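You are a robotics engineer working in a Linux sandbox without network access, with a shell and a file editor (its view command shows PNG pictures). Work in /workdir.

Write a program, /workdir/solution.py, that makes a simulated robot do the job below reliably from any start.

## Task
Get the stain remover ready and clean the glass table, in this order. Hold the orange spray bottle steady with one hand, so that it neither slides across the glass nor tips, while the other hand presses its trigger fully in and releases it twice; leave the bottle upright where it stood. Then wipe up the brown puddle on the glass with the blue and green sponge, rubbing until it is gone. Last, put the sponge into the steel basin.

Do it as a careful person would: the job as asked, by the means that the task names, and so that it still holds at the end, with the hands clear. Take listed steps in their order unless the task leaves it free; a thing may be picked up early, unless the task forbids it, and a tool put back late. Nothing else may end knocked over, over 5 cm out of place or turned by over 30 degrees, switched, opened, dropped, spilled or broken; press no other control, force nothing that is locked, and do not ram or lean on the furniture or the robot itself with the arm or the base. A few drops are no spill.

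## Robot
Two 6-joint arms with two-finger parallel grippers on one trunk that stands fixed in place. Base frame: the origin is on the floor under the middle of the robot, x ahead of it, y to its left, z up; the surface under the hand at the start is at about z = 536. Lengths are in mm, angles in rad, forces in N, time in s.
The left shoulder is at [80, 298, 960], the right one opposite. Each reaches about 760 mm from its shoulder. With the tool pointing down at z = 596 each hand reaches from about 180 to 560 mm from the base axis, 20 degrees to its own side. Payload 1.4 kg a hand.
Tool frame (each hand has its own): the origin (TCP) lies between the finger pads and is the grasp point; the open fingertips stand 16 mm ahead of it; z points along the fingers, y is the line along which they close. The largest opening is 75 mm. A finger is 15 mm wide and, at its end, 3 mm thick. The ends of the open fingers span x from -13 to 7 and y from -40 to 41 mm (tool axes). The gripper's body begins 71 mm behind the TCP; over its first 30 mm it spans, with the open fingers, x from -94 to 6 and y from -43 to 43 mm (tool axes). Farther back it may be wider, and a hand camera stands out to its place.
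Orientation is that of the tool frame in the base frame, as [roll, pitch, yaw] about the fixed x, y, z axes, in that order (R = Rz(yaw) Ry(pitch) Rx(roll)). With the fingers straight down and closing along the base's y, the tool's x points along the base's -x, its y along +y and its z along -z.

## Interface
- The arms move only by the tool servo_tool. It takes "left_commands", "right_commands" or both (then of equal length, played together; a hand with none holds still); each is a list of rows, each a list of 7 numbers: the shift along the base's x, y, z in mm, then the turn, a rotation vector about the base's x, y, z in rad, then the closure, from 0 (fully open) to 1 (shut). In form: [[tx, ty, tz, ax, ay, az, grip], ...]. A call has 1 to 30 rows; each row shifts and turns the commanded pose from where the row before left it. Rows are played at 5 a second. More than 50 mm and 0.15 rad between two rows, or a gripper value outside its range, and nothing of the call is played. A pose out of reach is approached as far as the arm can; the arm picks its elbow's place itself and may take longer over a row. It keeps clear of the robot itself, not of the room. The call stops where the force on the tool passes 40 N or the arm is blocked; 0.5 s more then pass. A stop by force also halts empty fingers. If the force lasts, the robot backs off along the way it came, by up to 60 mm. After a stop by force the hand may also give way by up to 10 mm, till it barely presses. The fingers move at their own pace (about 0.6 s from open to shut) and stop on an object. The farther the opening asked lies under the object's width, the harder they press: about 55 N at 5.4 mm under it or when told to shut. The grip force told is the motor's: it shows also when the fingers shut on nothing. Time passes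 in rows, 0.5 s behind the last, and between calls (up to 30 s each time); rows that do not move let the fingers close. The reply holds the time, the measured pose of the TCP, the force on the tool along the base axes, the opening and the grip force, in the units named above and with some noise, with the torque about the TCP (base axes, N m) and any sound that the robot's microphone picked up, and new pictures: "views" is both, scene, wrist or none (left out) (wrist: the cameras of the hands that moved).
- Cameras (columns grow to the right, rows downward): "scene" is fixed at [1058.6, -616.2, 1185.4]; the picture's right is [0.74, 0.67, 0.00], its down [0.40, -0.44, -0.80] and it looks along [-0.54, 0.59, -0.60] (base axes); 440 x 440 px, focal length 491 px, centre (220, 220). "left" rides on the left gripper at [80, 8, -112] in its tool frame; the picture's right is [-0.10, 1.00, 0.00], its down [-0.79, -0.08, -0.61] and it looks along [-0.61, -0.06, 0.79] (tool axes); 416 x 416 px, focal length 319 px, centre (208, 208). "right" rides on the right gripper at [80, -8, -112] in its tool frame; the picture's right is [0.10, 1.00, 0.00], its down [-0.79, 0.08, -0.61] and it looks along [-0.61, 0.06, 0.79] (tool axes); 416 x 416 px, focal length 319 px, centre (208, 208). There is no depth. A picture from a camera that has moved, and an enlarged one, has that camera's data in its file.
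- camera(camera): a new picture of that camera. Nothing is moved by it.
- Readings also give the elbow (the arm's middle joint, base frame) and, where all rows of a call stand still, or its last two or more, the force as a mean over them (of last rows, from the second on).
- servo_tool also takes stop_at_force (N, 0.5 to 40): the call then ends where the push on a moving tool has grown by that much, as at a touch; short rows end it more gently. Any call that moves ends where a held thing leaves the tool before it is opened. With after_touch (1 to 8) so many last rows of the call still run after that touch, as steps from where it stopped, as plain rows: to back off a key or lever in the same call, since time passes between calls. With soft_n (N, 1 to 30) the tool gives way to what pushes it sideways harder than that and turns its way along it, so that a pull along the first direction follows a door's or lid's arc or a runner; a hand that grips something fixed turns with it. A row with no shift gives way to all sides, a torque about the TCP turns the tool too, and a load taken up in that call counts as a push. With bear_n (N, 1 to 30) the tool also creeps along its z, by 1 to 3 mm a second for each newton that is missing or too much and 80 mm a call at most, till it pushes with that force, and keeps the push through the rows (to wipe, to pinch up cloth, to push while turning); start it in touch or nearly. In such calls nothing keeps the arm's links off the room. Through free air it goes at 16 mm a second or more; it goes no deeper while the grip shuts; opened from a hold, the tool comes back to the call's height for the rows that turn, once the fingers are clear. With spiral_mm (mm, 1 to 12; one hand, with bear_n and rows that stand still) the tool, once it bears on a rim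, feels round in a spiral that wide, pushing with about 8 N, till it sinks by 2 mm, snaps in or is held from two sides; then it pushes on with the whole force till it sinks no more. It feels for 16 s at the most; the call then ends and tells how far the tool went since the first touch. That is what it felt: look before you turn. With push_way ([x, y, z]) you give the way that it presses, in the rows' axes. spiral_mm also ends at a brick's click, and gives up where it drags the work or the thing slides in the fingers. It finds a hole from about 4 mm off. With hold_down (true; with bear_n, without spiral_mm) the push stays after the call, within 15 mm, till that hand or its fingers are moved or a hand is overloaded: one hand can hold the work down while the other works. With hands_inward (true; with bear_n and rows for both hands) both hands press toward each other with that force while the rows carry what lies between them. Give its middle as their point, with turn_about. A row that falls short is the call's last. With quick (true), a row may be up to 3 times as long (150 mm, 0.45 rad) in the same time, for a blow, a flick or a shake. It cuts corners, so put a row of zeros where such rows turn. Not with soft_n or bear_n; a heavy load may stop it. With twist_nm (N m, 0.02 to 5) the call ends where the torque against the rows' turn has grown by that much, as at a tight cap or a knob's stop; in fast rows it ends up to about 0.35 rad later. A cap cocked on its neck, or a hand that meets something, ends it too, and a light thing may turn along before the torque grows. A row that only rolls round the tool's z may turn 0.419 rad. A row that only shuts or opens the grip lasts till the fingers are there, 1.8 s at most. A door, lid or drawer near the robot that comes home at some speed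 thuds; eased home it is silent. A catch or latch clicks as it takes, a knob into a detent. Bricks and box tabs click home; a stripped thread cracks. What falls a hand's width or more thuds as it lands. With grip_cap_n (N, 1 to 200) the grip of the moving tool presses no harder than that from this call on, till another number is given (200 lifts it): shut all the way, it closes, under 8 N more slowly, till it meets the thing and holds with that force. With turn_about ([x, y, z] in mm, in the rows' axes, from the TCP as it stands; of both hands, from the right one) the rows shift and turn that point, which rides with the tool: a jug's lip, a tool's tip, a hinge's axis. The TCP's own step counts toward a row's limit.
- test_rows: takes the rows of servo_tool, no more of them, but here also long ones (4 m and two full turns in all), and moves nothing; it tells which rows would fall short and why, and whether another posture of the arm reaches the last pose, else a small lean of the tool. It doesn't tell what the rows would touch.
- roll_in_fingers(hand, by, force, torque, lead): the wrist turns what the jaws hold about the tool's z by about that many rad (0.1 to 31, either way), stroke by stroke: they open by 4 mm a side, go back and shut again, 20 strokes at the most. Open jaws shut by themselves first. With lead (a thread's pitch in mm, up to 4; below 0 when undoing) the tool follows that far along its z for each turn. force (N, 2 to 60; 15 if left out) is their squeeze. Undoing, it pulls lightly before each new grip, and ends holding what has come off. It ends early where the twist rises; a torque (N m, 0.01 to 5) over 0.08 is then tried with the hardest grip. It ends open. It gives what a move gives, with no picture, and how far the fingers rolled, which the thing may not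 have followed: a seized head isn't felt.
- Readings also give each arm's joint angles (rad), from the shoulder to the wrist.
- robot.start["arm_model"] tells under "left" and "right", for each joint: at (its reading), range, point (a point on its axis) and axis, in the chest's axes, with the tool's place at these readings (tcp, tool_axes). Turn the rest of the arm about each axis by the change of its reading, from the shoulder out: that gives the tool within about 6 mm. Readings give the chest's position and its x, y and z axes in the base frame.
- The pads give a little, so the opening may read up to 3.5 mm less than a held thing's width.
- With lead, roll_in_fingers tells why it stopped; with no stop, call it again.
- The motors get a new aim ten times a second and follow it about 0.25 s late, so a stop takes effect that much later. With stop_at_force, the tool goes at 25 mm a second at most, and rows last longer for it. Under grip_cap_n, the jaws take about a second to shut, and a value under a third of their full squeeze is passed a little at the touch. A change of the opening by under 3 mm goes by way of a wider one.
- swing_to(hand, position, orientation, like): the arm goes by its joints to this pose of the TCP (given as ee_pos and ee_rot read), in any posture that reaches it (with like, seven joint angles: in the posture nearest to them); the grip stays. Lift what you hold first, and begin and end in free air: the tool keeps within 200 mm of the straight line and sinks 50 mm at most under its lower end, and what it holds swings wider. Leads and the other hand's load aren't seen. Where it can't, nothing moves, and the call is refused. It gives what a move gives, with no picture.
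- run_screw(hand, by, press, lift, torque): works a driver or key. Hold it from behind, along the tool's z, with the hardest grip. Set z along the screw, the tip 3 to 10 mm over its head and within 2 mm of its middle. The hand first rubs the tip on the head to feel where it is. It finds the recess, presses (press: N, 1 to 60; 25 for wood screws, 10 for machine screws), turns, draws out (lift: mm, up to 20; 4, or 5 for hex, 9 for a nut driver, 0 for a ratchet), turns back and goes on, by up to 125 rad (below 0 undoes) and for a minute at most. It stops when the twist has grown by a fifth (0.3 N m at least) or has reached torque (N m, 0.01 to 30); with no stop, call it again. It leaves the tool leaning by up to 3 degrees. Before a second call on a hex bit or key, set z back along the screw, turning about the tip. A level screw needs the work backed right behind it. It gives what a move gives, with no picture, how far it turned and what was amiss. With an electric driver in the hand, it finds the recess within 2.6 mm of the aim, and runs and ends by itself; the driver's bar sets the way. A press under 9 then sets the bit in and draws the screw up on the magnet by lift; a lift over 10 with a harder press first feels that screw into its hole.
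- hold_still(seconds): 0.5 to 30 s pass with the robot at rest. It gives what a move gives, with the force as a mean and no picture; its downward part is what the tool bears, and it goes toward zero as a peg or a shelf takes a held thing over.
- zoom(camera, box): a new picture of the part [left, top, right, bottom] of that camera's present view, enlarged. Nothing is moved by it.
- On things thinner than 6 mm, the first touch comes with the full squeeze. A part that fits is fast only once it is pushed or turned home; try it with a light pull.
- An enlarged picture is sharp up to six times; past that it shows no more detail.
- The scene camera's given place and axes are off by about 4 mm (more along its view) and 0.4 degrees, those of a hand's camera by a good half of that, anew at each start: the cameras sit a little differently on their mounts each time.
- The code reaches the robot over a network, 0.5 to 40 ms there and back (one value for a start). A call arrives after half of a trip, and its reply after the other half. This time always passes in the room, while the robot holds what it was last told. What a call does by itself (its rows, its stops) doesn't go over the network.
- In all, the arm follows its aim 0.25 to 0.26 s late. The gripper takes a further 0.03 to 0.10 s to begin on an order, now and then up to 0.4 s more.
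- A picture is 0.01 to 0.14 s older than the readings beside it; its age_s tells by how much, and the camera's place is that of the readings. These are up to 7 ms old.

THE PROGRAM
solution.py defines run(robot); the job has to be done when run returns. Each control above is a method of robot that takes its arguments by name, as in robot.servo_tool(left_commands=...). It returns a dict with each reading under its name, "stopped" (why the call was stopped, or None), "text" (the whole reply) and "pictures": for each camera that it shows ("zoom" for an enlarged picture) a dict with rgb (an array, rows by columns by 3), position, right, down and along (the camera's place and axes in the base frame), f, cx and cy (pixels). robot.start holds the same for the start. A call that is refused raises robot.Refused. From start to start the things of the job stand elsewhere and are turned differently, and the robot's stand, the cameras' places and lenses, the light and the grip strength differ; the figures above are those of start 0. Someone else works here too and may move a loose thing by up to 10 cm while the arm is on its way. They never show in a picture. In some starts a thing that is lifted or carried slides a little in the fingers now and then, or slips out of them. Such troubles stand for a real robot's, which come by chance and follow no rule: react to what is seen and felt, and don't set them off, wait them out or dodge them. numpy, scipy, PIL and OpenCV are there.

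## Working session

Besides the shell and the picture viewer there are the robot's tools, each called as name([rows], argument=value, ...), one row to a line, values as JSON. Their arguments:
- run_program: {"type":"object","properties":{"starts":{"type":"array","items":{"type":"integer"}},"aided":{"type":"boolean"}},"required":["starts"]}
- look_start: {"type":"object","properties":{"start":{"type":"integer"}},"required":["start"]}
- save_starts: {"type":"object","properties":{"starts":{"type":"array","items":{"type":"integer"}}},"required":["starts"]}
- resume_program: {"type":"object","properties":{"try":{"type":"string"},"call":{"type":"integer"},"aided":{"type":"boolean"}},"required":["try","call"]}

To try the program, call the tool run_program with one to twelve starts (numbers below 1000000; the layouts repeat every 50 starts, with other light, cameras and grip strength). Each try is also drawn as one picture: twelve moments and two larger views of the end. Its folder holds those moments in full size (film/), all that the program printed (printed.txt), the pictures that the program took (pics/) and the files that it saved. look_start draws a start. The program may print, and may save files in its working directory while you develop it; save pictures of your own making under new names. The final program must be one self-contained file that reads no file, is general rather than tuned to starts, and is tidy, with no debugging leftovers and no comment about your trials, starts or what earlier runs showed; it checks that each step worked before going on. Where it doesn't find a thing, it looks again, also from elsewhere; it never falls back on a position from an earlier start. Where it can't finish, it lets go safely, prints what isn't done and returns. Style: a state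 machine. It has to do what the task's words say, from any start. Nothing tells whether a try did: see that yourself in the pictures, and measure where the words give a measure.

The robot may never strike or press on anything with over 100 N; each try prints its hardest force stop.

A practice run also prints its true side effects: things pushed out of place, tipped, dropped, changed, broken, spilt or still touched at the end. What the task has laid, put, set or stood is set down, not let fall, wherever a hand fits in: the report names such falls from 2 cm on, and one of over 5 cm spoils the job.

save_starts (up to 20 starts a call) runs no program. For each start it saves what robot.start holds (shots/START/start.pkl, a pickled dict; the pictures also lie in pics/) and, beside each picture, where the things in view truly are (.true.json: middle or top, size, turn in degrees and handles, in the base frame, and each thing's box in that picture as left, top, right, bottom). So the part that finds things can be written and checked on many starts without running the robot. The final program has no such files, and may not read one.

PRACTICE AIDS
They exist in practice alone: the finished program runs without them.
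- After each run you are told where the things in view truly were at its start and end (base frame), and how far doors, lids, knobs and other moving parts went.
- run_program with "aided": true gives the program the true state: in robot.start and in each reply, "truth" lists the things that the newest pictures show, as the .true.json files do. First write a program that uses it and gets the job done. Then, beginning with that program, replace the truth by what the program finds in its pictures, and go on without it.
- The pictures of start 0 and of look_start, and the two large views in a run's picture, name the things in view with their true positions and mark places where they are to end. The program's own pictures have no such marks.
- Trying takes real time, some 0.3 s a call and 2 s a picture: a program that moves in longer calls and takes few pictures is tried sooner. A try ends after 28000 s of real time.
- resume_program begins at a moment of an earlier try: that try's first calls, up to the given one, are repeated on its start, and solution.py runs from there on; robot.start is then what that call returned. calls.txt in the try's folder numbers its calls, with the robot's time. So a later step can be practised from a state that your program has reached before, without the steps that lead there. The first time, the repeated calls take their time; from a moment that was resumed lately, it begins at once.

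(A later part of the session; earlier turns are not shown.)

```bash
cd /workdir; cat src/50_motion.py src/60_grasps.py
```

```text
# --------------------------------------------------------------------------- moving

class Setback(Exception):
    """A step did not work out; it may be tried again."""


@dataclass
class Load:
    """What a hand holds, and the tool's pose in that thing's frame."""

    shape: Shape
    grasp: np.ndarray

    @property
    def balls(self):
        return placed(np.linalg.inv(self.grasp), self.shape.balls)


class Hand:
    """Drives one arm and its camera.

    The joints stick, so each is aimed past its goal by its slack. The tool lies off its reading by `twist` and
    `shift`, as the camera last measured them; all poses given to a hand or told by it have that error taken out.
    """

    FINEST_STEP = np.array([1.2, 1.2, 2.0, 2.5, 3.0, 6.0]) / 1000

    def __init__(self, rig, name):
        self.rig, self.name = rig, name
        self.arm = Arm(rig.robot.start, name)
        self.command, self.closure = self.reported, 0.0
        self.twist, self.shift = np.eye(3), np.zeros(3)
        self.load, self.tried = None, []
        self.camera = Camera(rig.robot.start["pictures"][name])
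        self.mount = np.linalg.inv(self.reported) @ self.camera.place
        self.mount_errors = [(np.zeros(3), 0.01)]

    @property
    def reported(self):
        reading = self.rig.reading
        return pose(Rotation.from_euler("xyz", reading[self.name + "_ee_rot"]).as_matrix(),
                    reading[self.name + "_ee_pos"])

    @property
    def tool(self):
        return self.truly(self.reported)

    @property
    def q(self):
        return self.arm.solve(self.reported)[0]

    @property
    def opening(self):
        return self.rig.reading[self.name + "_opening"]

    @property
    def squeeze(self):
        return self.rig.reading[self.name + "_grip_force"]

    @property
    def cargo(self):
        return None if self.load is None else self.load.balls

    def holds(self):
        """Whether the fingers press on the load. They may ease off it for a moment, so a no is read again."""
        for _ in range(4):
            if self.squeeze > 2 and self.opening > held_width(self.load.shape) - 6:
                return True
            self.rig.call("hold_still", seconds=0.5)
        return False

    def balls(self, q=None):
        """Balls over the arm as it truly lies when it reads these joint angles, or its present ones."""
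        tool = self.tool if q is None else self.truly(self.arm.tool(q))
        return self.arm.balls(self.arm.solve(tool)[0], self.opening, self.cargo)

    def truly(self, read):
        return pose(self.twist @ read[:3, :3], read[:3, 3] + self.shift)

    def as_read(self, tool):
        return pose(self.twist.T @ tool[:3, :3], tool[:3, 3] - self.shift)

    def room(self, tool):
        return self.arm.solve(self.as_read(tool))[1]

    def rows(self, aims, closures):
        """The robot's arguments for going on from the commanded pose through these poses."""
        rows = [[*(aim - begin)[:3, 3], *turn_between(begin, aim), closure]
                for begin, aim, closure in zip([self.command, *aims], aims, closures)]
        return {self.name + "_commands": np.round(rows, 6).tolist()}

    def play(self, aims, closures, retries=25, **options):
        """Commands these tool poses, as the robot reads them, one a row.

        The robot also stops for a held thing that has only eased off a pad for a moment; unless the hand is stuck,
        the move then goes on. Where it stops or falls short, it takes up its commanded pose anew from where it is.
        """
        steps = []
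        for begin, aim, closure in zip([self.command, *aims], aims, closures):
            count = int(max(distance(begin, aim) / 48, angle(begin, aim) / 0.145)) + 1
            steps += [(between(begin, aim, k / count), closure) for k in range(1, count + 1)]
        for first in range(0, len(steps), 30):
            part = steps[first:first + 30]
            reply = self.rig.call("servo_tool", **self.rows(*zip(*part)), **options)
            stop, (aim, self.closure) = reply["stopped"], part[-1]
            self.command = self.reported if stop or "out of reach" in reply["text"] else aim
            eased = re.search(r"row (\d+).*left the tool", stop or "")
            rest = steps[first + int(eased[1]) - 1:] if eased and retries else None
            if rest and angle(self.reported, rest[0][0]) < 0.35 and (self.load is None or self.holds()):
                self.play(*zip(*rest), retries - 1, **options)
                return
            if stop or distance(self.command, aim) > 20:
                raise Setback(f"the {self.name} arm {stop or 'fell short'}")

    def follow(self, path, closures=None, touching=False, lead=1.0, **options):
        """Takes the arm through these joint angles, one set a row, each aimed `lead` times its slack ahead.

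        In free air, where the joints come to rest tells what the robot truly holds as its commanded pose.
        """
        goal, way, aims = self.q, np.zeros(6), []
        for q in path:
            moves = np.abs(q - goal) > self.FINEST_STEP
            goal, way, slack = np.where(moves, q, goal), np.where(moves, np.sign(q - goal), way), self.arm.slack(q)
            aims.append(np.clip(goal + lead * way * slack, self.arm.low, self.arm.high))
        self.play([self.arm.tool(aim) for aim in aims], closures or [self.closure] * len(aims), **options)
        if not touching:
            held = self.q + np.where(way != 0, way * slack, np.clip(aims[-1] - self.q, -slack, slack))
            self.command = between(self.command, self.arm.tool(held), 0.3)

    def joints_for(self, tool):
        q = self.arm.nearest(self.as_read(tool))
        if q is None:
            raise Setback(f"the {self.name} arm does not reach there")
        return q

    def glide(self, goal, step=10.0, tolerance=None, touching=False):
        """Moves in a straight line and, with a tolerance (mm), corrects till it is there."""
        begin = self.tool
        count = int(max(distance(begin, goal) / step, angle(begin, goal) / 0.1)) + 1
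        path = [self.joints_for(between(begin, goal, k / count)) for k in range(1, count + 1)]
        self.follow(path, touching=touching)
        aim = self.arm.tool(path[-1])
        for attempt in range(6 if tolerance else 0):
            if max(distance(self.reported, aim), 60 * angle(self.reported, aim)) < tolerance + 0.35 * attempt:
                break
            self.follow(path[-1:], lead=0.9)

    def withdraw(self, offset):
        """Moves straight by the offset, or by as much of it as the arm reaches."""
        for share in (1.0, 0.7, 0.4):
            if self.arm.nearest(shifted(self.reported, share * offset)) is not None:
                self.glide(shifted(self.tool, share * offset))
                return

    def can_follow(self, path):
        """Whether the robot, which keeps clear of itself, takes the arm along these joint angles."""
        aims = [self.arm.tool(q) for q in path[::-(len(path) // 30 + 1)][::-1]]
        return "short" not in self.rig.call("test_rows", **self.rows(aims, [self.closure] * len(aims)))["text"]

    def can_enter(self, tool):
        """Whether the arm can come onto this tool pose along its fingers."""
        path = [self.arm.nearest(self.as_read(backed(tool, back))) for back in (40, 20, 0)]
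        return all(q is not None for q in path) and self.can_follow(path)

    def route(self, goal, obstacles):
        """Joint angles in small steps that lead to the goal past the obstacles, or None."""
        try:
            end = self.joints_for(goal)
        except Setback:
            return None
        paths = plan_routes(self.arm, self.q, end, lambda q: clearances(self.balls(q), obstacles))
        return next(filter(self.can_follow, itertools.islice(paths, 6)), None)

    def travel_to_first(self, goals, obstacles):
        """Moves to the first of these goals that has a route clear of the obstacles and the other arm, and gives it."""
        obstacles = np.vstack([obstacles, self.rig.other(self).balls()])
        for goal in goals[:15]:
            path = self.route(goal, obstacles)
            if path:
                self.follow(path[1:-3:2] + path[-3:])
                return goal
        raise Setback(f"the {self.name} arm has no free route")

    def travel(self, goal, obstacles):
        self.travel_to_first([goal], obstacles)

    def rest(self):
        """Aims each joint where it is, so that its friction holds it either way."""
        self.play([self.reported], [self.closure])

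    def bear_down(self, point, force):
        """Presses what the fingers hold onto the table, over this point, till the hand is moved again.

        It presses less where the command would lie so far off that the robot takes the arm for blocked.
        """
        begin = self.q
        give = self.arm.bearing(begin, point - self.shift, force) - begin
        give *= min(1.0, 80 / distance(self.arm.tool(begin + give), self.reported))
        aims = [self.arm.tool(begin + share * give) for share in (0.3, 0.6, 1, 1)]
        with contextlib.suppress(Setback):
            self.play(aims, [self.closure] * len(aims))

    def set_jaws(self, opening, force=None):
        options, rows = ({}, 3) if force is None else ({"grip_cap_n": force}, 7)
        self.play([self.command] * rows, [closure_for(opening)] * rows, **options)

    def check_mount(self, picture):
        """Notes how far the open fingers show from where the camera's stated place puts them."""
        view, tool = View(picture), self.reported
        view.seen[int(view.project(apply(tool, (7, 0, -22)))[1]):] = 0
        spread = np.array([3, 3, 3, 0.001, 0.001, 0.001])
        place, found = fit_shape(fingers_shape(self.opening), view, tool, spread, (10, 6, 4, 3))
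        self.mount_errors.append((apply(np.linalg.inv(tool), place[:3, 3]), found ** 4))

    def eye_at(self, tool):
        errors, weights = zip(*self.mount_errors)
        return tool @ shifted(self.mount, -np.average(errors, 0, weights))

    def look(self):
        picture = self.rig.picture("camera", camera=self.name)
        if self.opening > OPEN - 3 and len(self.mount_errors) < 6:
            self.check_mount(picture)
        gripper = picture["rgb"][-70:-5, 60:-60]
        view = View(picture, colour_cast(gripper))
        view.place = self.eye_at(self.tool)
        view.hide(self.tool, hand_solids(self.opening), 0.02)
        view.hide_balls(self.rig.other(self).balls())
        if self.load:
            view.hide(self.tool @ np.linalg.inv(self.load.grasp), self.load.shape.solids, 0.04)
        return view

    def facing(self, tool, point, share):
        """The tool pose turned by this share of what brings the point into the free middle of the hand's picture."""
        eye = self.eye_at(tool)
        return swung(tool, eye[:3, 3], eye[:3, :3] @ (0, -0.18, 1), point - eye[:3, 3], share)

    def recognise(self, shape, guess, view=None, roughly=True):
        """The place at which the hand sees a thing, of which it has a rough or a close guess."""
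        view = view or self.look()
        if not roughly:
            place, score = fit_shape(shape, view, guess, np.array([3, 3, 3, 0.02, 0.02, 0.02]), (12, 8, 5, 4, 3, 3))
            if score > 0.45:
                return place
        place, score = max((fit_shape(shape, view, start, np.array([12, 12, 12, 0.06, 0.06, 0.08]))
                            for start in (guess, slide_onto(shape, view, guess, 70))), key=last)
        if score < 0.55:
            raise Setback(f"the {self.name} hand does not see the {shape.tint} thing where it was")
        return place

    def settle(self, shape, seen, grasp, leeway):
        """Corrects the hand till it is within the leeway (mm along its axes) of its grasp on the thing it sees."""
        for share in (0.5, 0.65, 0.8, 1.0, 1.3):
            miss = apply(np.linalg.inv(seen @ grasp), self.tool[:3, 3])
            if (np.abs(miss) < share * np.array(leeway)).all():
                return seen
            self.glide(seen @ grasp, 8, tolerance=1.0)
            seen = self.recognise(shape, seen, roughly=False)
        raise Setback(f"the {self.name} hand stays {np.linalg.norm(miss):.0f} mm off its grasp")

    def correct(self, seen, place):
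        """Takes the hand to lie so that a thing which shows at `seen` is at `place`."""
        tool = place @ np.linalg.inv(seen) @ self.tool
        self.twist, self.shift = tool[:3, :3] @ self.reported[:3, :3].T, tool[:3, 3] - self.reported[:3, 3]

    def level_on(self, seen):
        """Corrects the hand's lean and height by a thing that stands on the table, and gives the thing's place."""
        place = levelled(seen, self.tool[:3, 3])
        self.correct(seen, place)
        return place


def closure_for(opening):
    return float(np.clip(1 - opening / OPEN, 0, 1))


class Rig:
    """The robot with its newest readings."""

    def __init__(self, robot):
        self.robot = robot
        self.reading = dict(robot.start)
        self.camera = View(robot.start["pictures"]["scene"])
        self.cast = colour_cast(self.camera.sample(self.camera.colour, self.camera.project(WORK_AREA)))
        self.left, self.right = Hand(self, "left"), Hand(self, "right")
        self.hands = (self.left, self.right)

    def other(self, hand):
        return self.right if hand is self.left else self.left

    def call(self, control, **arguments):
        try:
            reply = getattr(self.robot, control)(**arguments)
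        except self.robot.Refused as refusal:
            raise Setback(f"{control} was refused: {refusal}") from refusal
        self.reading.update(reply)
        return reply

    def picture(self, control, **arguments):
        return next(iter(self.call(control, **arguments)["pictures"].values()))

    def look(self, around=None, radius=0.0):
        """The scene camera's view, or its part within the radius of a point, without what the arms hide."""
        if around is None:
            picture = self.picture("camera", camera="scene")
        else:
            half = np.clip(radius * self.camera.focal / self.camera.depth(around), 30, self.camera.size.min() / 2)
            middle = np.clip(self.camera.project(around), half, self.camera.size - half)
            picture = self.picture("zoom", camera="scene", box=[*(middle - half).tolist(), *(middle + half).tolist()])
        view = View(picture, self.cast, fixed=True)
        for hand in self.hands:
            view.hide_balls(hand.balls() + [0, 0, 0, 6])
        return view


# --------------------------------------------------------------------------- grasps on the bottle

HEAD_WIDTH = 24.0
TRIGGER_PIVOT, TRIGGER_TURN = np.array([34.5, 0, 203]), np.radians(20)
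TRIGGER_FACE = np.array([(12.1 - drop / 6.5, y, -28.5 - drop) for drop in (0, 6.5, 13, 19.5) for y in (-6, 0, 6)])
HOLD_STANDOFF, PINCH_STANDOFF = 50.0, 45.0
HOLD_LEEWAY, PINCH_LEEWAY = (4.0, 2.0, 4.0), (2.6, 2.6, 2.6)
LEAST_MARGIN, AMPLE_MARGIN = 2.0, 7.5


@dataclass
class Grasp:
    """A tool pose in a thing's own frame, and how good it is (higher is better)."""

    tool: np.ndarray
    merit: float


@dataclass
class Pinch(Grasp):
    """A grasp round trigger and neck: its way toward the trigger, and its widths before and after the press."""

    across: np.ndarray
    released: float
    pressed: float


def head_holds():
    """Holds across the spray head, from above, behind or the front. From right above, the head hides the bottle."""
    for degrees, flip, ahead in itertools.product(range(-90, 91, 10), (1, -1), (-22, -14, -6, 5, 17, 28, 37)):
        if flip * degrees <= 10:
            pitch = np.radians(degrees)
            z = np.sin(pitch) * X - np.cos(pitch) * UP
            x = flip * (np.cos(pitch) * X + np.sin(pitch) * UP)
            spot = np.array([ahead, 0, 209 + ahead / 8]) - 5 * z
            hidden = -55 < (spot + 80 * x - 140 * z)[0] < 65
            merit = -abs(flip * degrees + 15) / 50 - abs(ahead + degrees / 10) / 15 - 3 * hidden
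            yield Grasp(pose(tool_axes(z, x), spot), merit)


def pad_margin(points):
    """How far these points (tool frame) lie inside the part of a finger's face that grips well."""
    x, z = points[..., 0], points[..., 2]
    return np.minimum(np.minimum(16 - z, 7 - x), (x + 5 + 0.7 * (16 - z)) / 1.3)


@functools.cache
def finger_face():
    """Points (tool frame) on the face and along the outer edges of the finger on the +y side, when it is shut."""
    def inner(z):
        return np.interp(z, (-40, -20, 16), (3, 2, 0))

    def outer(z):
        return np.interp(z, (-40, -20, 16), (17, 8, 3))

    face = [(x, inner(z), z) for z in range(16, -57, -6) for x in (*range(7, z - 21, -8), z - 21)]
    return np.array(face + [(x, outer(z), z) for z in range(16, -39, -6) for x in (7, z - 21)])


@functools.cache
def bottle_walls():
    """The planes that bound shoulder, nozzle, head and tail, which a pinch must not touch."""
    body, nozzle, head, tail = (BOTTLE.solids[k] for k in (0, 4, -2, -1))
    return [np.unique(ConvexHull(solid).equations.round(2), axis=0)
            for solid in (body[body[:, 2] > 100], nozzle, head, tail)]


def pinch_axes(camera, slope, swing, roll):
    """The axes of a hand that comes from the bottle's left, and the way from its rear finger to its front one."""
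    turned = Rotation.from_euler("yxz", [-roll, slope, -swing], degrees=True).as_matrix()
    return turned @ tool_axes(-Y, camera * UP), turned @ X


@functools.cache
def seat_pinch(camera, slope, swing, roll):
    """Where fingers that lie so cover trigger and neck and have the most room to the rest; None if there is little."""
    axes, across = pinch_axes(camera, slope, swing, roll)
    spots = np.array([height * UP - depth * axes[:, 2] for height in range(141, 169, 2) for depth in range(-10, 13, 2)])
    back = -across * (1, 1, 0) / np.hypot(*across[:2])
    neck = np.array([back * (16.4 if z > 161 else 13.5) + z * UP for z in range(142, 180, 4)])

    def touch(points, way, middle=slice(None)):
        margins = pad_margin((points - spots[:, None]) @ axes)
        covered = margins >= np.minimum(-3, margins.max(1, keepdims=True))
        return margins[:, middle].max(1), np.where(covered, (points - spots[:, None]) @ way, -np.inf).max(1)

    def room(middle, opening):
        points = middle + np.vstack([finger_face() * (1, s, 1) + s * opening / 2 * Y for s in (-1, 1)]) @ axes.T
        return min((points @ wall[:, :3].T + wall[:, 3]).max(1).min() for wall in bottle_walls())

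    ridge = TRIGGER_FACE[:, 1] == 0
    on_neck, rears = touch(neck, -across)
    on_trigger, fronts = touch(TRIGGER_PIVOT + TRIGGER_FACE, across, ridge)
    on_pressed, presseds = touch(TRIGGER_PIVOT + TRIGGER_FACE @ turn(TRIGGER_TURN * Y).T, across, ridge)
    covers = np.minimum(np.min([on_neck - 1, on_trigger, 0.8 * on_pressed], 0), AMPLE_MARGIN)
    best, pinch = LEAST_MARGIN, None
    for margin, spot, rear, front, pressed in zip(covers, spots, rears, fronts, presseds):
        for reach, opening in ((pressed, pressed + rear), (front, front + rear), (front, OPEN)):
            if margin > best:
                margin = min(margin, room(spot + (reach - rear) / 2 * across, opening))
        if margin > best:
            merit = -45 / margin - abs(roll) / 12 - (swing / 15) ** 2 - abs(slope) / 30
            best, pinch = margin, Pinch(pose(axes, spot + (front - rear) / 2 * across), merit,
                                        across, front + rear, pressed + rear)
    return pinch


def trigger_pinches(hand, bottle):
    """Pinches from either side that the hand may reach, with one finger before the trigger and one behind the neck."""
    swings, rolls = range(-21, 36, 7), range(-20, 21, 10)
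    camera_above = itertools.product([1], range(-16, 57, 8), swings, rolls)
    camera_below = itertools.product([-1], range(-16, 21, 4), swings, rolls)
    for lie, mirror in itertools.product([*camera_above, *camera_below], (np.eye(3), np.diag([1, -1, 1]))):
        axes = mirror @ pinch_axes(*lie)[0] @ mirror
        pinch = hand.room(bottle @ pose(axes, (14, 0, 157))) > -0.05 and seat_pinch(*lie)
        if pinch:
            yield replace(pinch, tool=pose(axes, mirror @ pinch.tool[:3, 3]), across=mirror @ pinch.across)


@dataclass
class Option:
    """A grasp that a hand can take: its score, and the balls over the arm as it truly lies and as it reads."""

    grasp: Grasp
    score: float
    balls: np.ndarray
    read: np.ndarray


def reachable(hand, grasps, place, standoff, opening, obstacles, least_room=0.04, least_gap=12, ample_room=0.0):
    """The options among these grasps on a thing at this place, best first. With less than ample room, the arm sways."""
    options = []
    for grasp in grasps:
        tool = place @ grasp.tool
        room = hand.room(tool)
        if room > least_room and (outer_room := hand.room(backed(tool, standoff))) > -0.15:
            q = hand.arm.solve(tool)[0]
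            balls = hand.arm.balls(q, opening)
            swept = np.vstack([balls[4:], balls[4:] - [*standoff * tool[:3, 2], 0]])
            gap = min(clearances(swept, obstacles).min(), gaps(balls[:4], obstacles).min())
            if gap > least_gap:
                crossing = max(0.0, q[0] - 0.8)
                repeats = sum(distance(tool, old) < 30 and angle(tool, old) < 0.25 for old in hand.tried)
                ease = 14 * min(room, 0.3) + 6 * min(outer_room, 0.05) - 30 / min(gap, 35)
                ease -= 80 * max(ample_room - room, 0)
                options.append(Option(grasp, grasp.merit + ease - 8 * crossing - 4 * repeats, balls,
                                      placed(hand.as_read(tool) @ np.linalg.inv(tool), balls)))
    return sorted(options, key=lambda option: -option.score)


def viewpoints(hand, thing, tool):
    """Tool poses before this one from which the hand's camera sees the whole thing, and best at a slant."""
    centre = raised(thing.place, thing.shape.size[2] / 2)[:3, 3]
    asides = itertools.product((-1, 0, 1), (-1, 0, 1), (0, 1))
    for back, share, aside in itertools.product((170, 130, 100, 75, 50), (1, 0.7, 0.35, 0), asides):
        spot = hand.facing(shifted(backed(tool, back), 45 * np.array(aside)), centre, share)
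        sight = centre - hand.eye_at(spot)[:3, 3]
        steep = np.hypot(*sight[:2]) < 0.35 * abs(sight[2])
        yield Grasp(spot, 4 * share - abs(back - 130) / 25 - 2.5 * np.linalg.norm(aside) - 4 * steep)


def pinches_beside(presser, bottle, obstacles):
    return reachable(presser, trigger_pinches(presser, bottle), bottle, PINCH_STANDOFF, OPEN, obstacles, 0.015, 5)


def teamed(hold, pinches):
    """The pinches that keep clear of the holding arm, each with the pair's score.

    The robot keeps its arms apart by their readings, so they need room as they read, too.
    """
    spaced = ((pinch, gaps(hold.balls, pinch.balls).min(), gaps(hold.read, pinch.read).min()) for pinch in pinches)
    return [(pinch.grasp, hold.score + pinch.score - 45 / min(gap, 22) - max(0, 4 - read_gap) / 3)
            for pinch, gap, read_gap in spaced if gap > 4]


def plan_pumping(holder, presser, bottle, obstacles):
    """The ways in which these hands can share the work: (hold, pinch, score)."""
    holds = reachable(holder, head_holds(), bottle, HOLD_STANDOFF, HEAD_WIDTH, obstacles, 0.015)
    pinches = pinches_beside(presser, bottle, obstacles) if holds else []
    return [(hold, pinch, score) for hold in holds for pinch, score in teamed(hold, pinches)]
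```

```bash
cd /workdir; cat src/62_sponge.py src/65_scout.py
```

```text
# --------------------------------------------------------------------------- plans for the sponge

SPONGE_STANDOFF, LIFT, OVER_RIM = 45.0, 45.0, BASIN_HEIGHT + 35.0
SPONGE_LEEWAY = (7.0, 4.0, 3.5)


@dataclass
class Squeeze(Grasp):
    """A grasp on the sponge, and its load once that has settled between the pads; one kind gives one load."""

    load: Load
    kind: tuple


def sponge_grasps(shape, leans=(0, -8, 8, -15, 15)):
    """Grasps from above across the sponge's width. For more reach they tilt, lean or lie off its middle."""
    tips = np.array(list(itertools.product((-5, 7), (-40, 40), [16])))
    for flip, tilt, back, lean in itertools.product((1, -1), range(-40, 21, 10), (-15, 0, 20), leans):
        upright = turn(np.radians(flip * tilt) * Y) @ tool_axes(-UP, -flip * X)
        axes = turn(np.radians(lean) * X) @ upright
        x, y, _ = axes @ (4, 0, -5) - flip * back * X
        z = shape.size[2] - 27 - (tips @ axes.T)[:, 2].min()
        yield Squeeze(pose(axes, (x, y, z)), -abs(tilt) / 12 - abs(lean) / 2 - abs(back) / 12,
                      Load(shape, pose(upright, (x, 0, z))), (tilt, back))


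def held_width(shape):
    """The opening at which the fingers hold the soft sponge without crushing it."""
    return 0.585 * shape.size[1]


def zigzag(low, high):
    """Strokes to and fro along y, lane by lane, that take the sponge over this rectangle."""
    inset = min(15.0, (high[0] - low[0]) / 2)
    lanes = np.linspace(low[0] + inset, high[0] - inset, int((high[0] - low[0] - 2 * inset) / 30) + 2)
    stroke = np.linspace(low[1] - 15, high[1] + 15, int((high[1] - low[1] + 30) / 12) + 2)
    return np.array([(x, y, 0) for x in lanes for y in (*stroke, *stroke[::-1])])


def kept_clear(shifts, balls, obstacles, margin):
    """The shifts of these balls, each drawn toward the freest spot near them till it keeps the margin; or None."""
    contacts = (obstacles[None] - balls[:, None] * (1, 1, 1, -1)).reshape(-1, 4)
    contacts = contacts[np.linalg.norm(contacts[:, :3], axis=1) - contacts[:, 3] < 180]

    def room(points):
        return (cdist(points, contacts[:, :3]) - contacts[:, 3]).min(1, initial=np.inf)

    spots = np.vstack([shifts, shifts.mean(0) + ring(0, 60, 60)])
    anchor = spots[room(spots).argmax()]
    steps = anchor + np.linspace(0, 1, 51)[:, None, None] * (shifts - anchor)
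    free = np.logical_and.accumulate([room(step) > margin for step in steps]).sum(0)
    return steps[free - 1, np.arange(len(shifts))] if free.all() else None


def rubbing(shape, track, points):
    """How well the sponge rubs each point along this track in its own axes, from 0 to 1; its edge counts little."""
    inside = (shape.size / 2 - np.abs(points[:, None] - track[1:]))[..., :2].min(2)
    return np.minimum(ramp(inside, 6, 20) @ np.linalg.norm(np.diff(track, axis=0), axis=1) / 50, 1)


def plan_wipe(hand, load, points, obstacles, margin):
    """Tool poses that rub the sponge over these points, which of the points they cover, and a score; or None."""
    plans = []
    for yaw in np.radians(range(0, 360, 15)):
        frame = standing(*points.mean(0)[:2], yaw)
        tool = frame @ load.grasp
        if hand.room(tool) < 0.1:
            continue
        q, local = hand.arm.solve(tool)[0], apply(np.linalg.inv(frame), points)
        balls = hand.arm.balls(q, held_width(load.shape), load.balls - [0, 0, 0, 14])
        shifts = kept_clear(zigzag(local.min(0), local.max(0)) @ frame[:3, :3].T, balls, obstacles, margin)
        if shifts is None:
            continue
        tools = [shifted(tool, shift) for shift in shifts]
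        if all(hand.room(raised(tool, height)) > 0.03 for tool in tools[::3] for height in (-15, LIFT)):
            rubbed = rubbing(load.shape, shifts @ frame[:3, :3], local)
            plans.append((tools, rubbed > 0.5, 300 * rubbed.mean() - abs(q[5])))
    return max(plans, key=last, default=None)


def pressed_down(arm, tools, depth):
    """The aims that bear on the table along these tool poses. Strokes away from the shoulder dig in, so they ease."""
    for before, tool in itertools.pairwise(tools):
        outward = (before - tool)[:3, 3] @ arm.inward(tool) / max(distance(before, tool), 1)
        yield raised(tool, np.interp(outward, (0.3, 0.9), (0, 11)) - depth)


def plan_stowing(hand, load, basin, obstacles):
    """The tool pose that lays the load into the basin, and a score; or None.

    For more reach the load may touch down on one end, or else be let go just over the floor.
    """
    inward = hand.arm.inward(basin.place)
    facing = np.arctan2(inward[1], inward[0]) - heading(load.grasp)
    ways = []
    for yaw, tip in itertools.product((0, -0.2, 0.2), np.radians(range(-45, 21, 5))):
        axes = turn(tip * np.cross(inward, UP)) @ turn((facing + yaw) * UP)
        lowest = (np.vstack(load.shape.solids) @ axes.T)[:, 2].min()
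        for offset, height in itertools.product(range(-12, 61, 12), (0, 10, 20)):
            place = pose(axes, offset * inward + (BASIN_FLOOR - lowest + height) * UP)
            if gaps(placed(place, load.shape.balls), BASIN.balls).min() > 0:
                fall = apply(place, load.shape.middle)[2] - load.shape.middle[2] - BASIN_FLOOR
                ways.append(Grasp(place @ load.grasp, -abs(offset) / 25 - (fall / 7) ** 2 - height / 3))
    options = [(basin.place @ way.grasp.tool, way.score + 0.2 * min(gaps(way.balls, basin.balls).min(), 30))
               for way in reachable(hand, ways, basin.place, 0, OPEN, obstacles, ample_room=0.13)]
    return max((option for option in options if hand.room(raised(option[0], OVER_RIM)) > 0.03),
               key=last, default=None)


def pickings(hand, grasps, place, obstacles):
    return reachable(hand, grasps, place, SPONGE_STANDOFF, OPEN, obstacles, ample_room=0.18)


def plan_pick(hands, sponge, obstacles, plan_use):
    """The hand and grasp that best serve a use, which `plan_use(hand, load)` plans and scores; or None."""
    options = []
    for hand in hands:
        kinds = {}
        for option in pickings(hand, sponge_grasps(sponge.shape), sponge.place, obstacles):
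            kinds.setdefault(option.grasp.kind, option)
        for option in kinds.values():
            use = plan_use(hand, option.grasp.load)
            if use:
                options.append((hand, option.grasp, option.score + last(use)))
    return max(options, key=last, default=None)


def plan_handover(giver, taker, takings, ground, keep_off, obstacles):
    """Places of the sponge, best first, at which the giver can set it down and the taker has one of its takings.

    They lie within the hull of the `ground` points and, if that can be done, away from the `keep_off` points.
    """
    walls = ConvexHull(ground[:, :2]).equations
    spots = level_grid(TABLE_Z, 25.0).reshape(-1, 3)
    spots = spots[(spots[:, :2] @ walls[:, :2].T + walls[:, 2]).max(1) < 0]
    spots = spots[np.max([np.linalg.norm((spots - hand.arm.root)[:, :2], axis=1) for hand in (giver, taker)], 0) < 600]
    options = []
    for spot, yaw in itertools.product(spots, np.radians(range(0, 360, 20))):
        place = standing(*spot[:2], yaw)
        giving = reachable(giver, [Grasp(giver.load.grasp, 0)], place, LIFT, OPEN, obstacles)
        if giving and gaps(placed(place, giver.load.shape.balls), obstacles).min() > 30:
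            taking = pickings(taker, takings, place, obstacles)
            if taking:
                apart = np.linalg.norm(keep_off - spot, axis=1).min()
                options.append((place, giving[0].score + taking[0].score + min(apart, 70) / 8))
    return [place for place, _ in sorted(options, key=last, reverse=True)]


# --------------------------------------------------------------------------- keeping track of the things

class Scout:
    """Finds the things with the scene camera or, where that fails, with a hand's, and keeps their places."""

    UNKNOWN = np.array([[450.0, 0.0, TABLE_Z + 235 - 5000, 5000.0]])
    LOOKOUTS = 5

    def __init__(self, rig):
        self.rig = rig
        self.bottle = self.basin = self.sponge = None
        self.parking = {hand: self.parking_for(hand.arm) for hand in rig.hands}

    def parking_for(self, arm):
        """The tool pose above the things at which the arm hides the least from the scene camera."""
        points = np.vstack([WORK_AREA, WORK_AREA[np.abs(WORK_AREA[:, 1]) < 220] + 180 * UP])

        def merit(tool):
            q, room = arm.solve(tool)
            balls = arm.balls(q)
            is_free = room > 0.1 and clearances(balls, self.UNKNOWN).min() > 20
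            return is_free, round(unblocked(self.rig.camera.origin, points, balls).mean(), 2)

        spots = itertools.product((330, 380), (330, 430, 230), (900, 1000))
        return max((pointing_down((x, y * arm.side, z)) for x, y, z in spots), key=merit)

    def things(self, but=None):
        return [thing for thing in (self.bottle, self.basin, self.sponge) if thing and thing is not but]

    def obstacles(self, but=None):
        """Balls over the things; till bottle and basin are found, one that covers all that may stand there."""
        return np.vstack([thing.balls for thing in self.things(but)]) if self.bottle and self.basin else self.UNKNOWN

    def park(self, hand):
        if distance(hand.reported, self.parking[hand]) > 30:
            hand.travel(hand.truly(self.parking[hand]), self.obstacles())

    def without(self, things, view):
        for thing in filter(None, things):
            view.hide(thing.place, thing.shape.solids, 6 / max(view.depth(thing.middle), 100))
        return view

    def lookouts(self, points):
        """Hands and tool poses above the things, with scores for how many of the points their cameras show."""
        points = points[::len(points) // 80 + 1]
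        screens = [thing.balls for thing in self.things()]
        for hand, x, y, yaw, tilt in itertools.product(self.rig.hands, range(240, 561, 80), range(-400, 401, 80),
                                                       (-0.7, 0, 0.7), (-0.3, 0, 0.3)):
            azimuth = np.arctan2(y - hand.arm.root[1], x - hand.arm.root[0])
            tool = pointing_down((x, y, TABLE_Z + 300), azimuth + yaw) @ pose(turn(tilt * Y))
            if hand.room(tool) > 0.1 and not any(distance(tool, old) < 100 for old in hand.tried[-2:]):
                balls = np.vstack([hand.arm.balls(hand.arm.solve(tool)[0]), self.rig.other(hand).balls()])
                hand.camera.place = hand.eye_at(tool)
                score = hand.camera.would_show(points, np.vstack([balls, *screens])).mean()
                if self.bottle:
                    score *= 1 + hand.camera.would_show(self.bottle.balls[:, :3], balls).mean() ** 4
                yield hand, tool, score - 0.03 * (abs(yaw) + abs(tilt))

    def look_over(self, points):
        """A hand's view of these points. Where the bottle shows in it, that tells how the camera truly lies."""
        lookouts = sorted(self.lookouts(points), key=last, reverse=True)
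        hand = lookouts[0][0]
        tools = [tool for owner, tool, _ in lookouts if owner is hand]
        hand.tried.append(hand.travel_to_first(tools, self.obstacles()))
        view = hand.look()
        if self.bottle:
            with contextlib.suppress(Setback):
                hand.correct(hand.recognise(BOTTLE, self.bottle.place, view), self.bottle.place)
                view.place = hand.eye_at(hand.tool)
        self.park(hand)
        return view

    def search(self, name, sight, screens):
        """What `sight` finds in the scene view, or else in hand views of the parts that were not seen yet."""
        unseen = WORK_AREA
        for attempt in range(1 + self.LOOKOUTS):
            view = self.without(screens, self.look_over(unseen) if attempt else self.rig.look())
            thing = sight(view)
            if thing:
                return thing
            unseen = unseen[~view.shows(unseen)]
            unseen = unseen if len(unseen) > 2 else WORK_AREA
        raise Setback(f"the {name} is not to be seen")

    def sight(self, shapes, view, screens):
        """The thing of one of these shapes that the view shows, or None."""
        for spot in likely_spots(shapes[0], view):
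            close = view
            if view.fixed:
                close = self.without(screens, self.rig.look(spot + shapes[0].middle, 70 + shapes[0].size.max() / 2))
            thing, score = max((fit_on_table(shape, close, spot) for shape in shapes), key=last)
            if score > 0.68:
                return thing
        return None

    def sight_bottle(self, view):
        return self.sight([BOTTLE], view, [])

    def sight_sponge(self, view):
        return self.sight(SPONGES, view, [self.bottle])

    def sight_basin(self, view):
        basin, score = find_rim(view)
        if view.fixed:
            basin, score = find_rim(self.without([self.bottle], self.rig.look(basin.middle, 190)))
        return basin if score > 0.42 else None

    def sight_again(self, thing):
        screens = [] if thing is self.bottle else [self.bottle]
        return self.sight([thing.shape], self.without(screens, self.rig.look()), screens)

    def find_bottle(self):
        self.bottle = self.search("bottle", self.sight_bottle, [])

    def find_basin(self):
        self.basin = self.search("basin", self.sight_basin, [self.bottle])

    def find_sponge(self):
        self.sponge = self.search("sponge", self.sight_sponge, [self.bottle])

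    def glance(self):
        """Follows bottle and basin, as far as the scene camera sees them, in case someone has moved them."""
        view = self.rig.look()
        self.bottle = self.sight_bottle(view) or self.bottle
        self.basin = self.sight_basin(self.without([self.bottle], view)) or self.basin

    def find_puddle(self):
        """The table's cells around the puddle, and its points."""
        stains = Stains()
        stains.add(self.without(self.things(), self.rig.look()))
        patch, whole = stains.puddle()
        if patch is not None:
            closer = Stains()
            closer.add(self.without(self.things(), self.rig.look(Stains.GRID[patch].mean(0), 170)))
            stains = closer if closer.puddle()[1] else stains
        for _ in range(self.LOOKOUTS):
            patch, whole = stains.puddle()
            if whole:
                break
            near = np.linalg.norm(Stains.GRID - self.bottle.place[:3, 3], axis=2) < 330
            wanted = ~stains.seen & (near if patch is None else stains.widened(patch, 90))
            stains.add(self.without(self.things(), self.look_over(Stains.GRID[wanted if wanted.any() else near])))
        patch, whole = stains.puddle()
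        if patch is None:
            raise Setback("the puddle is not to be seen")
        region = stains.widened(patch, 14)
        return region, stains.remains(region)

    def find_remains(self, region):
        """The points of the region that are still brown."""
        stains = Stains()
        stains.add(self.without(self.things(), self.rig.look(Stains.GRID[region].mean(0), 170)))
        covered = np.any([cdist(Stains.GRID[region], thing.balls[:, :3]).min(1) < 45 for thing in self.things()], 0)
        for _ in range(2):
            unseen = ~stains.seen[region] & ~covered
            if unseen.mean() > 0.01:
                stains.add(self.without(self.things(), self.look_over(Stains.GRID[region][unseen])))
        return stains.remains(region)

    def sponge_is_in_basin(self):
        return (shows_sponge_in(self.basin, self.rig.look(self.basin.middle, 190)) or
                shows_sponge_in(self.basin, self.look_over(apply(self.basin.place, ring(30, 50, 50)))))
```

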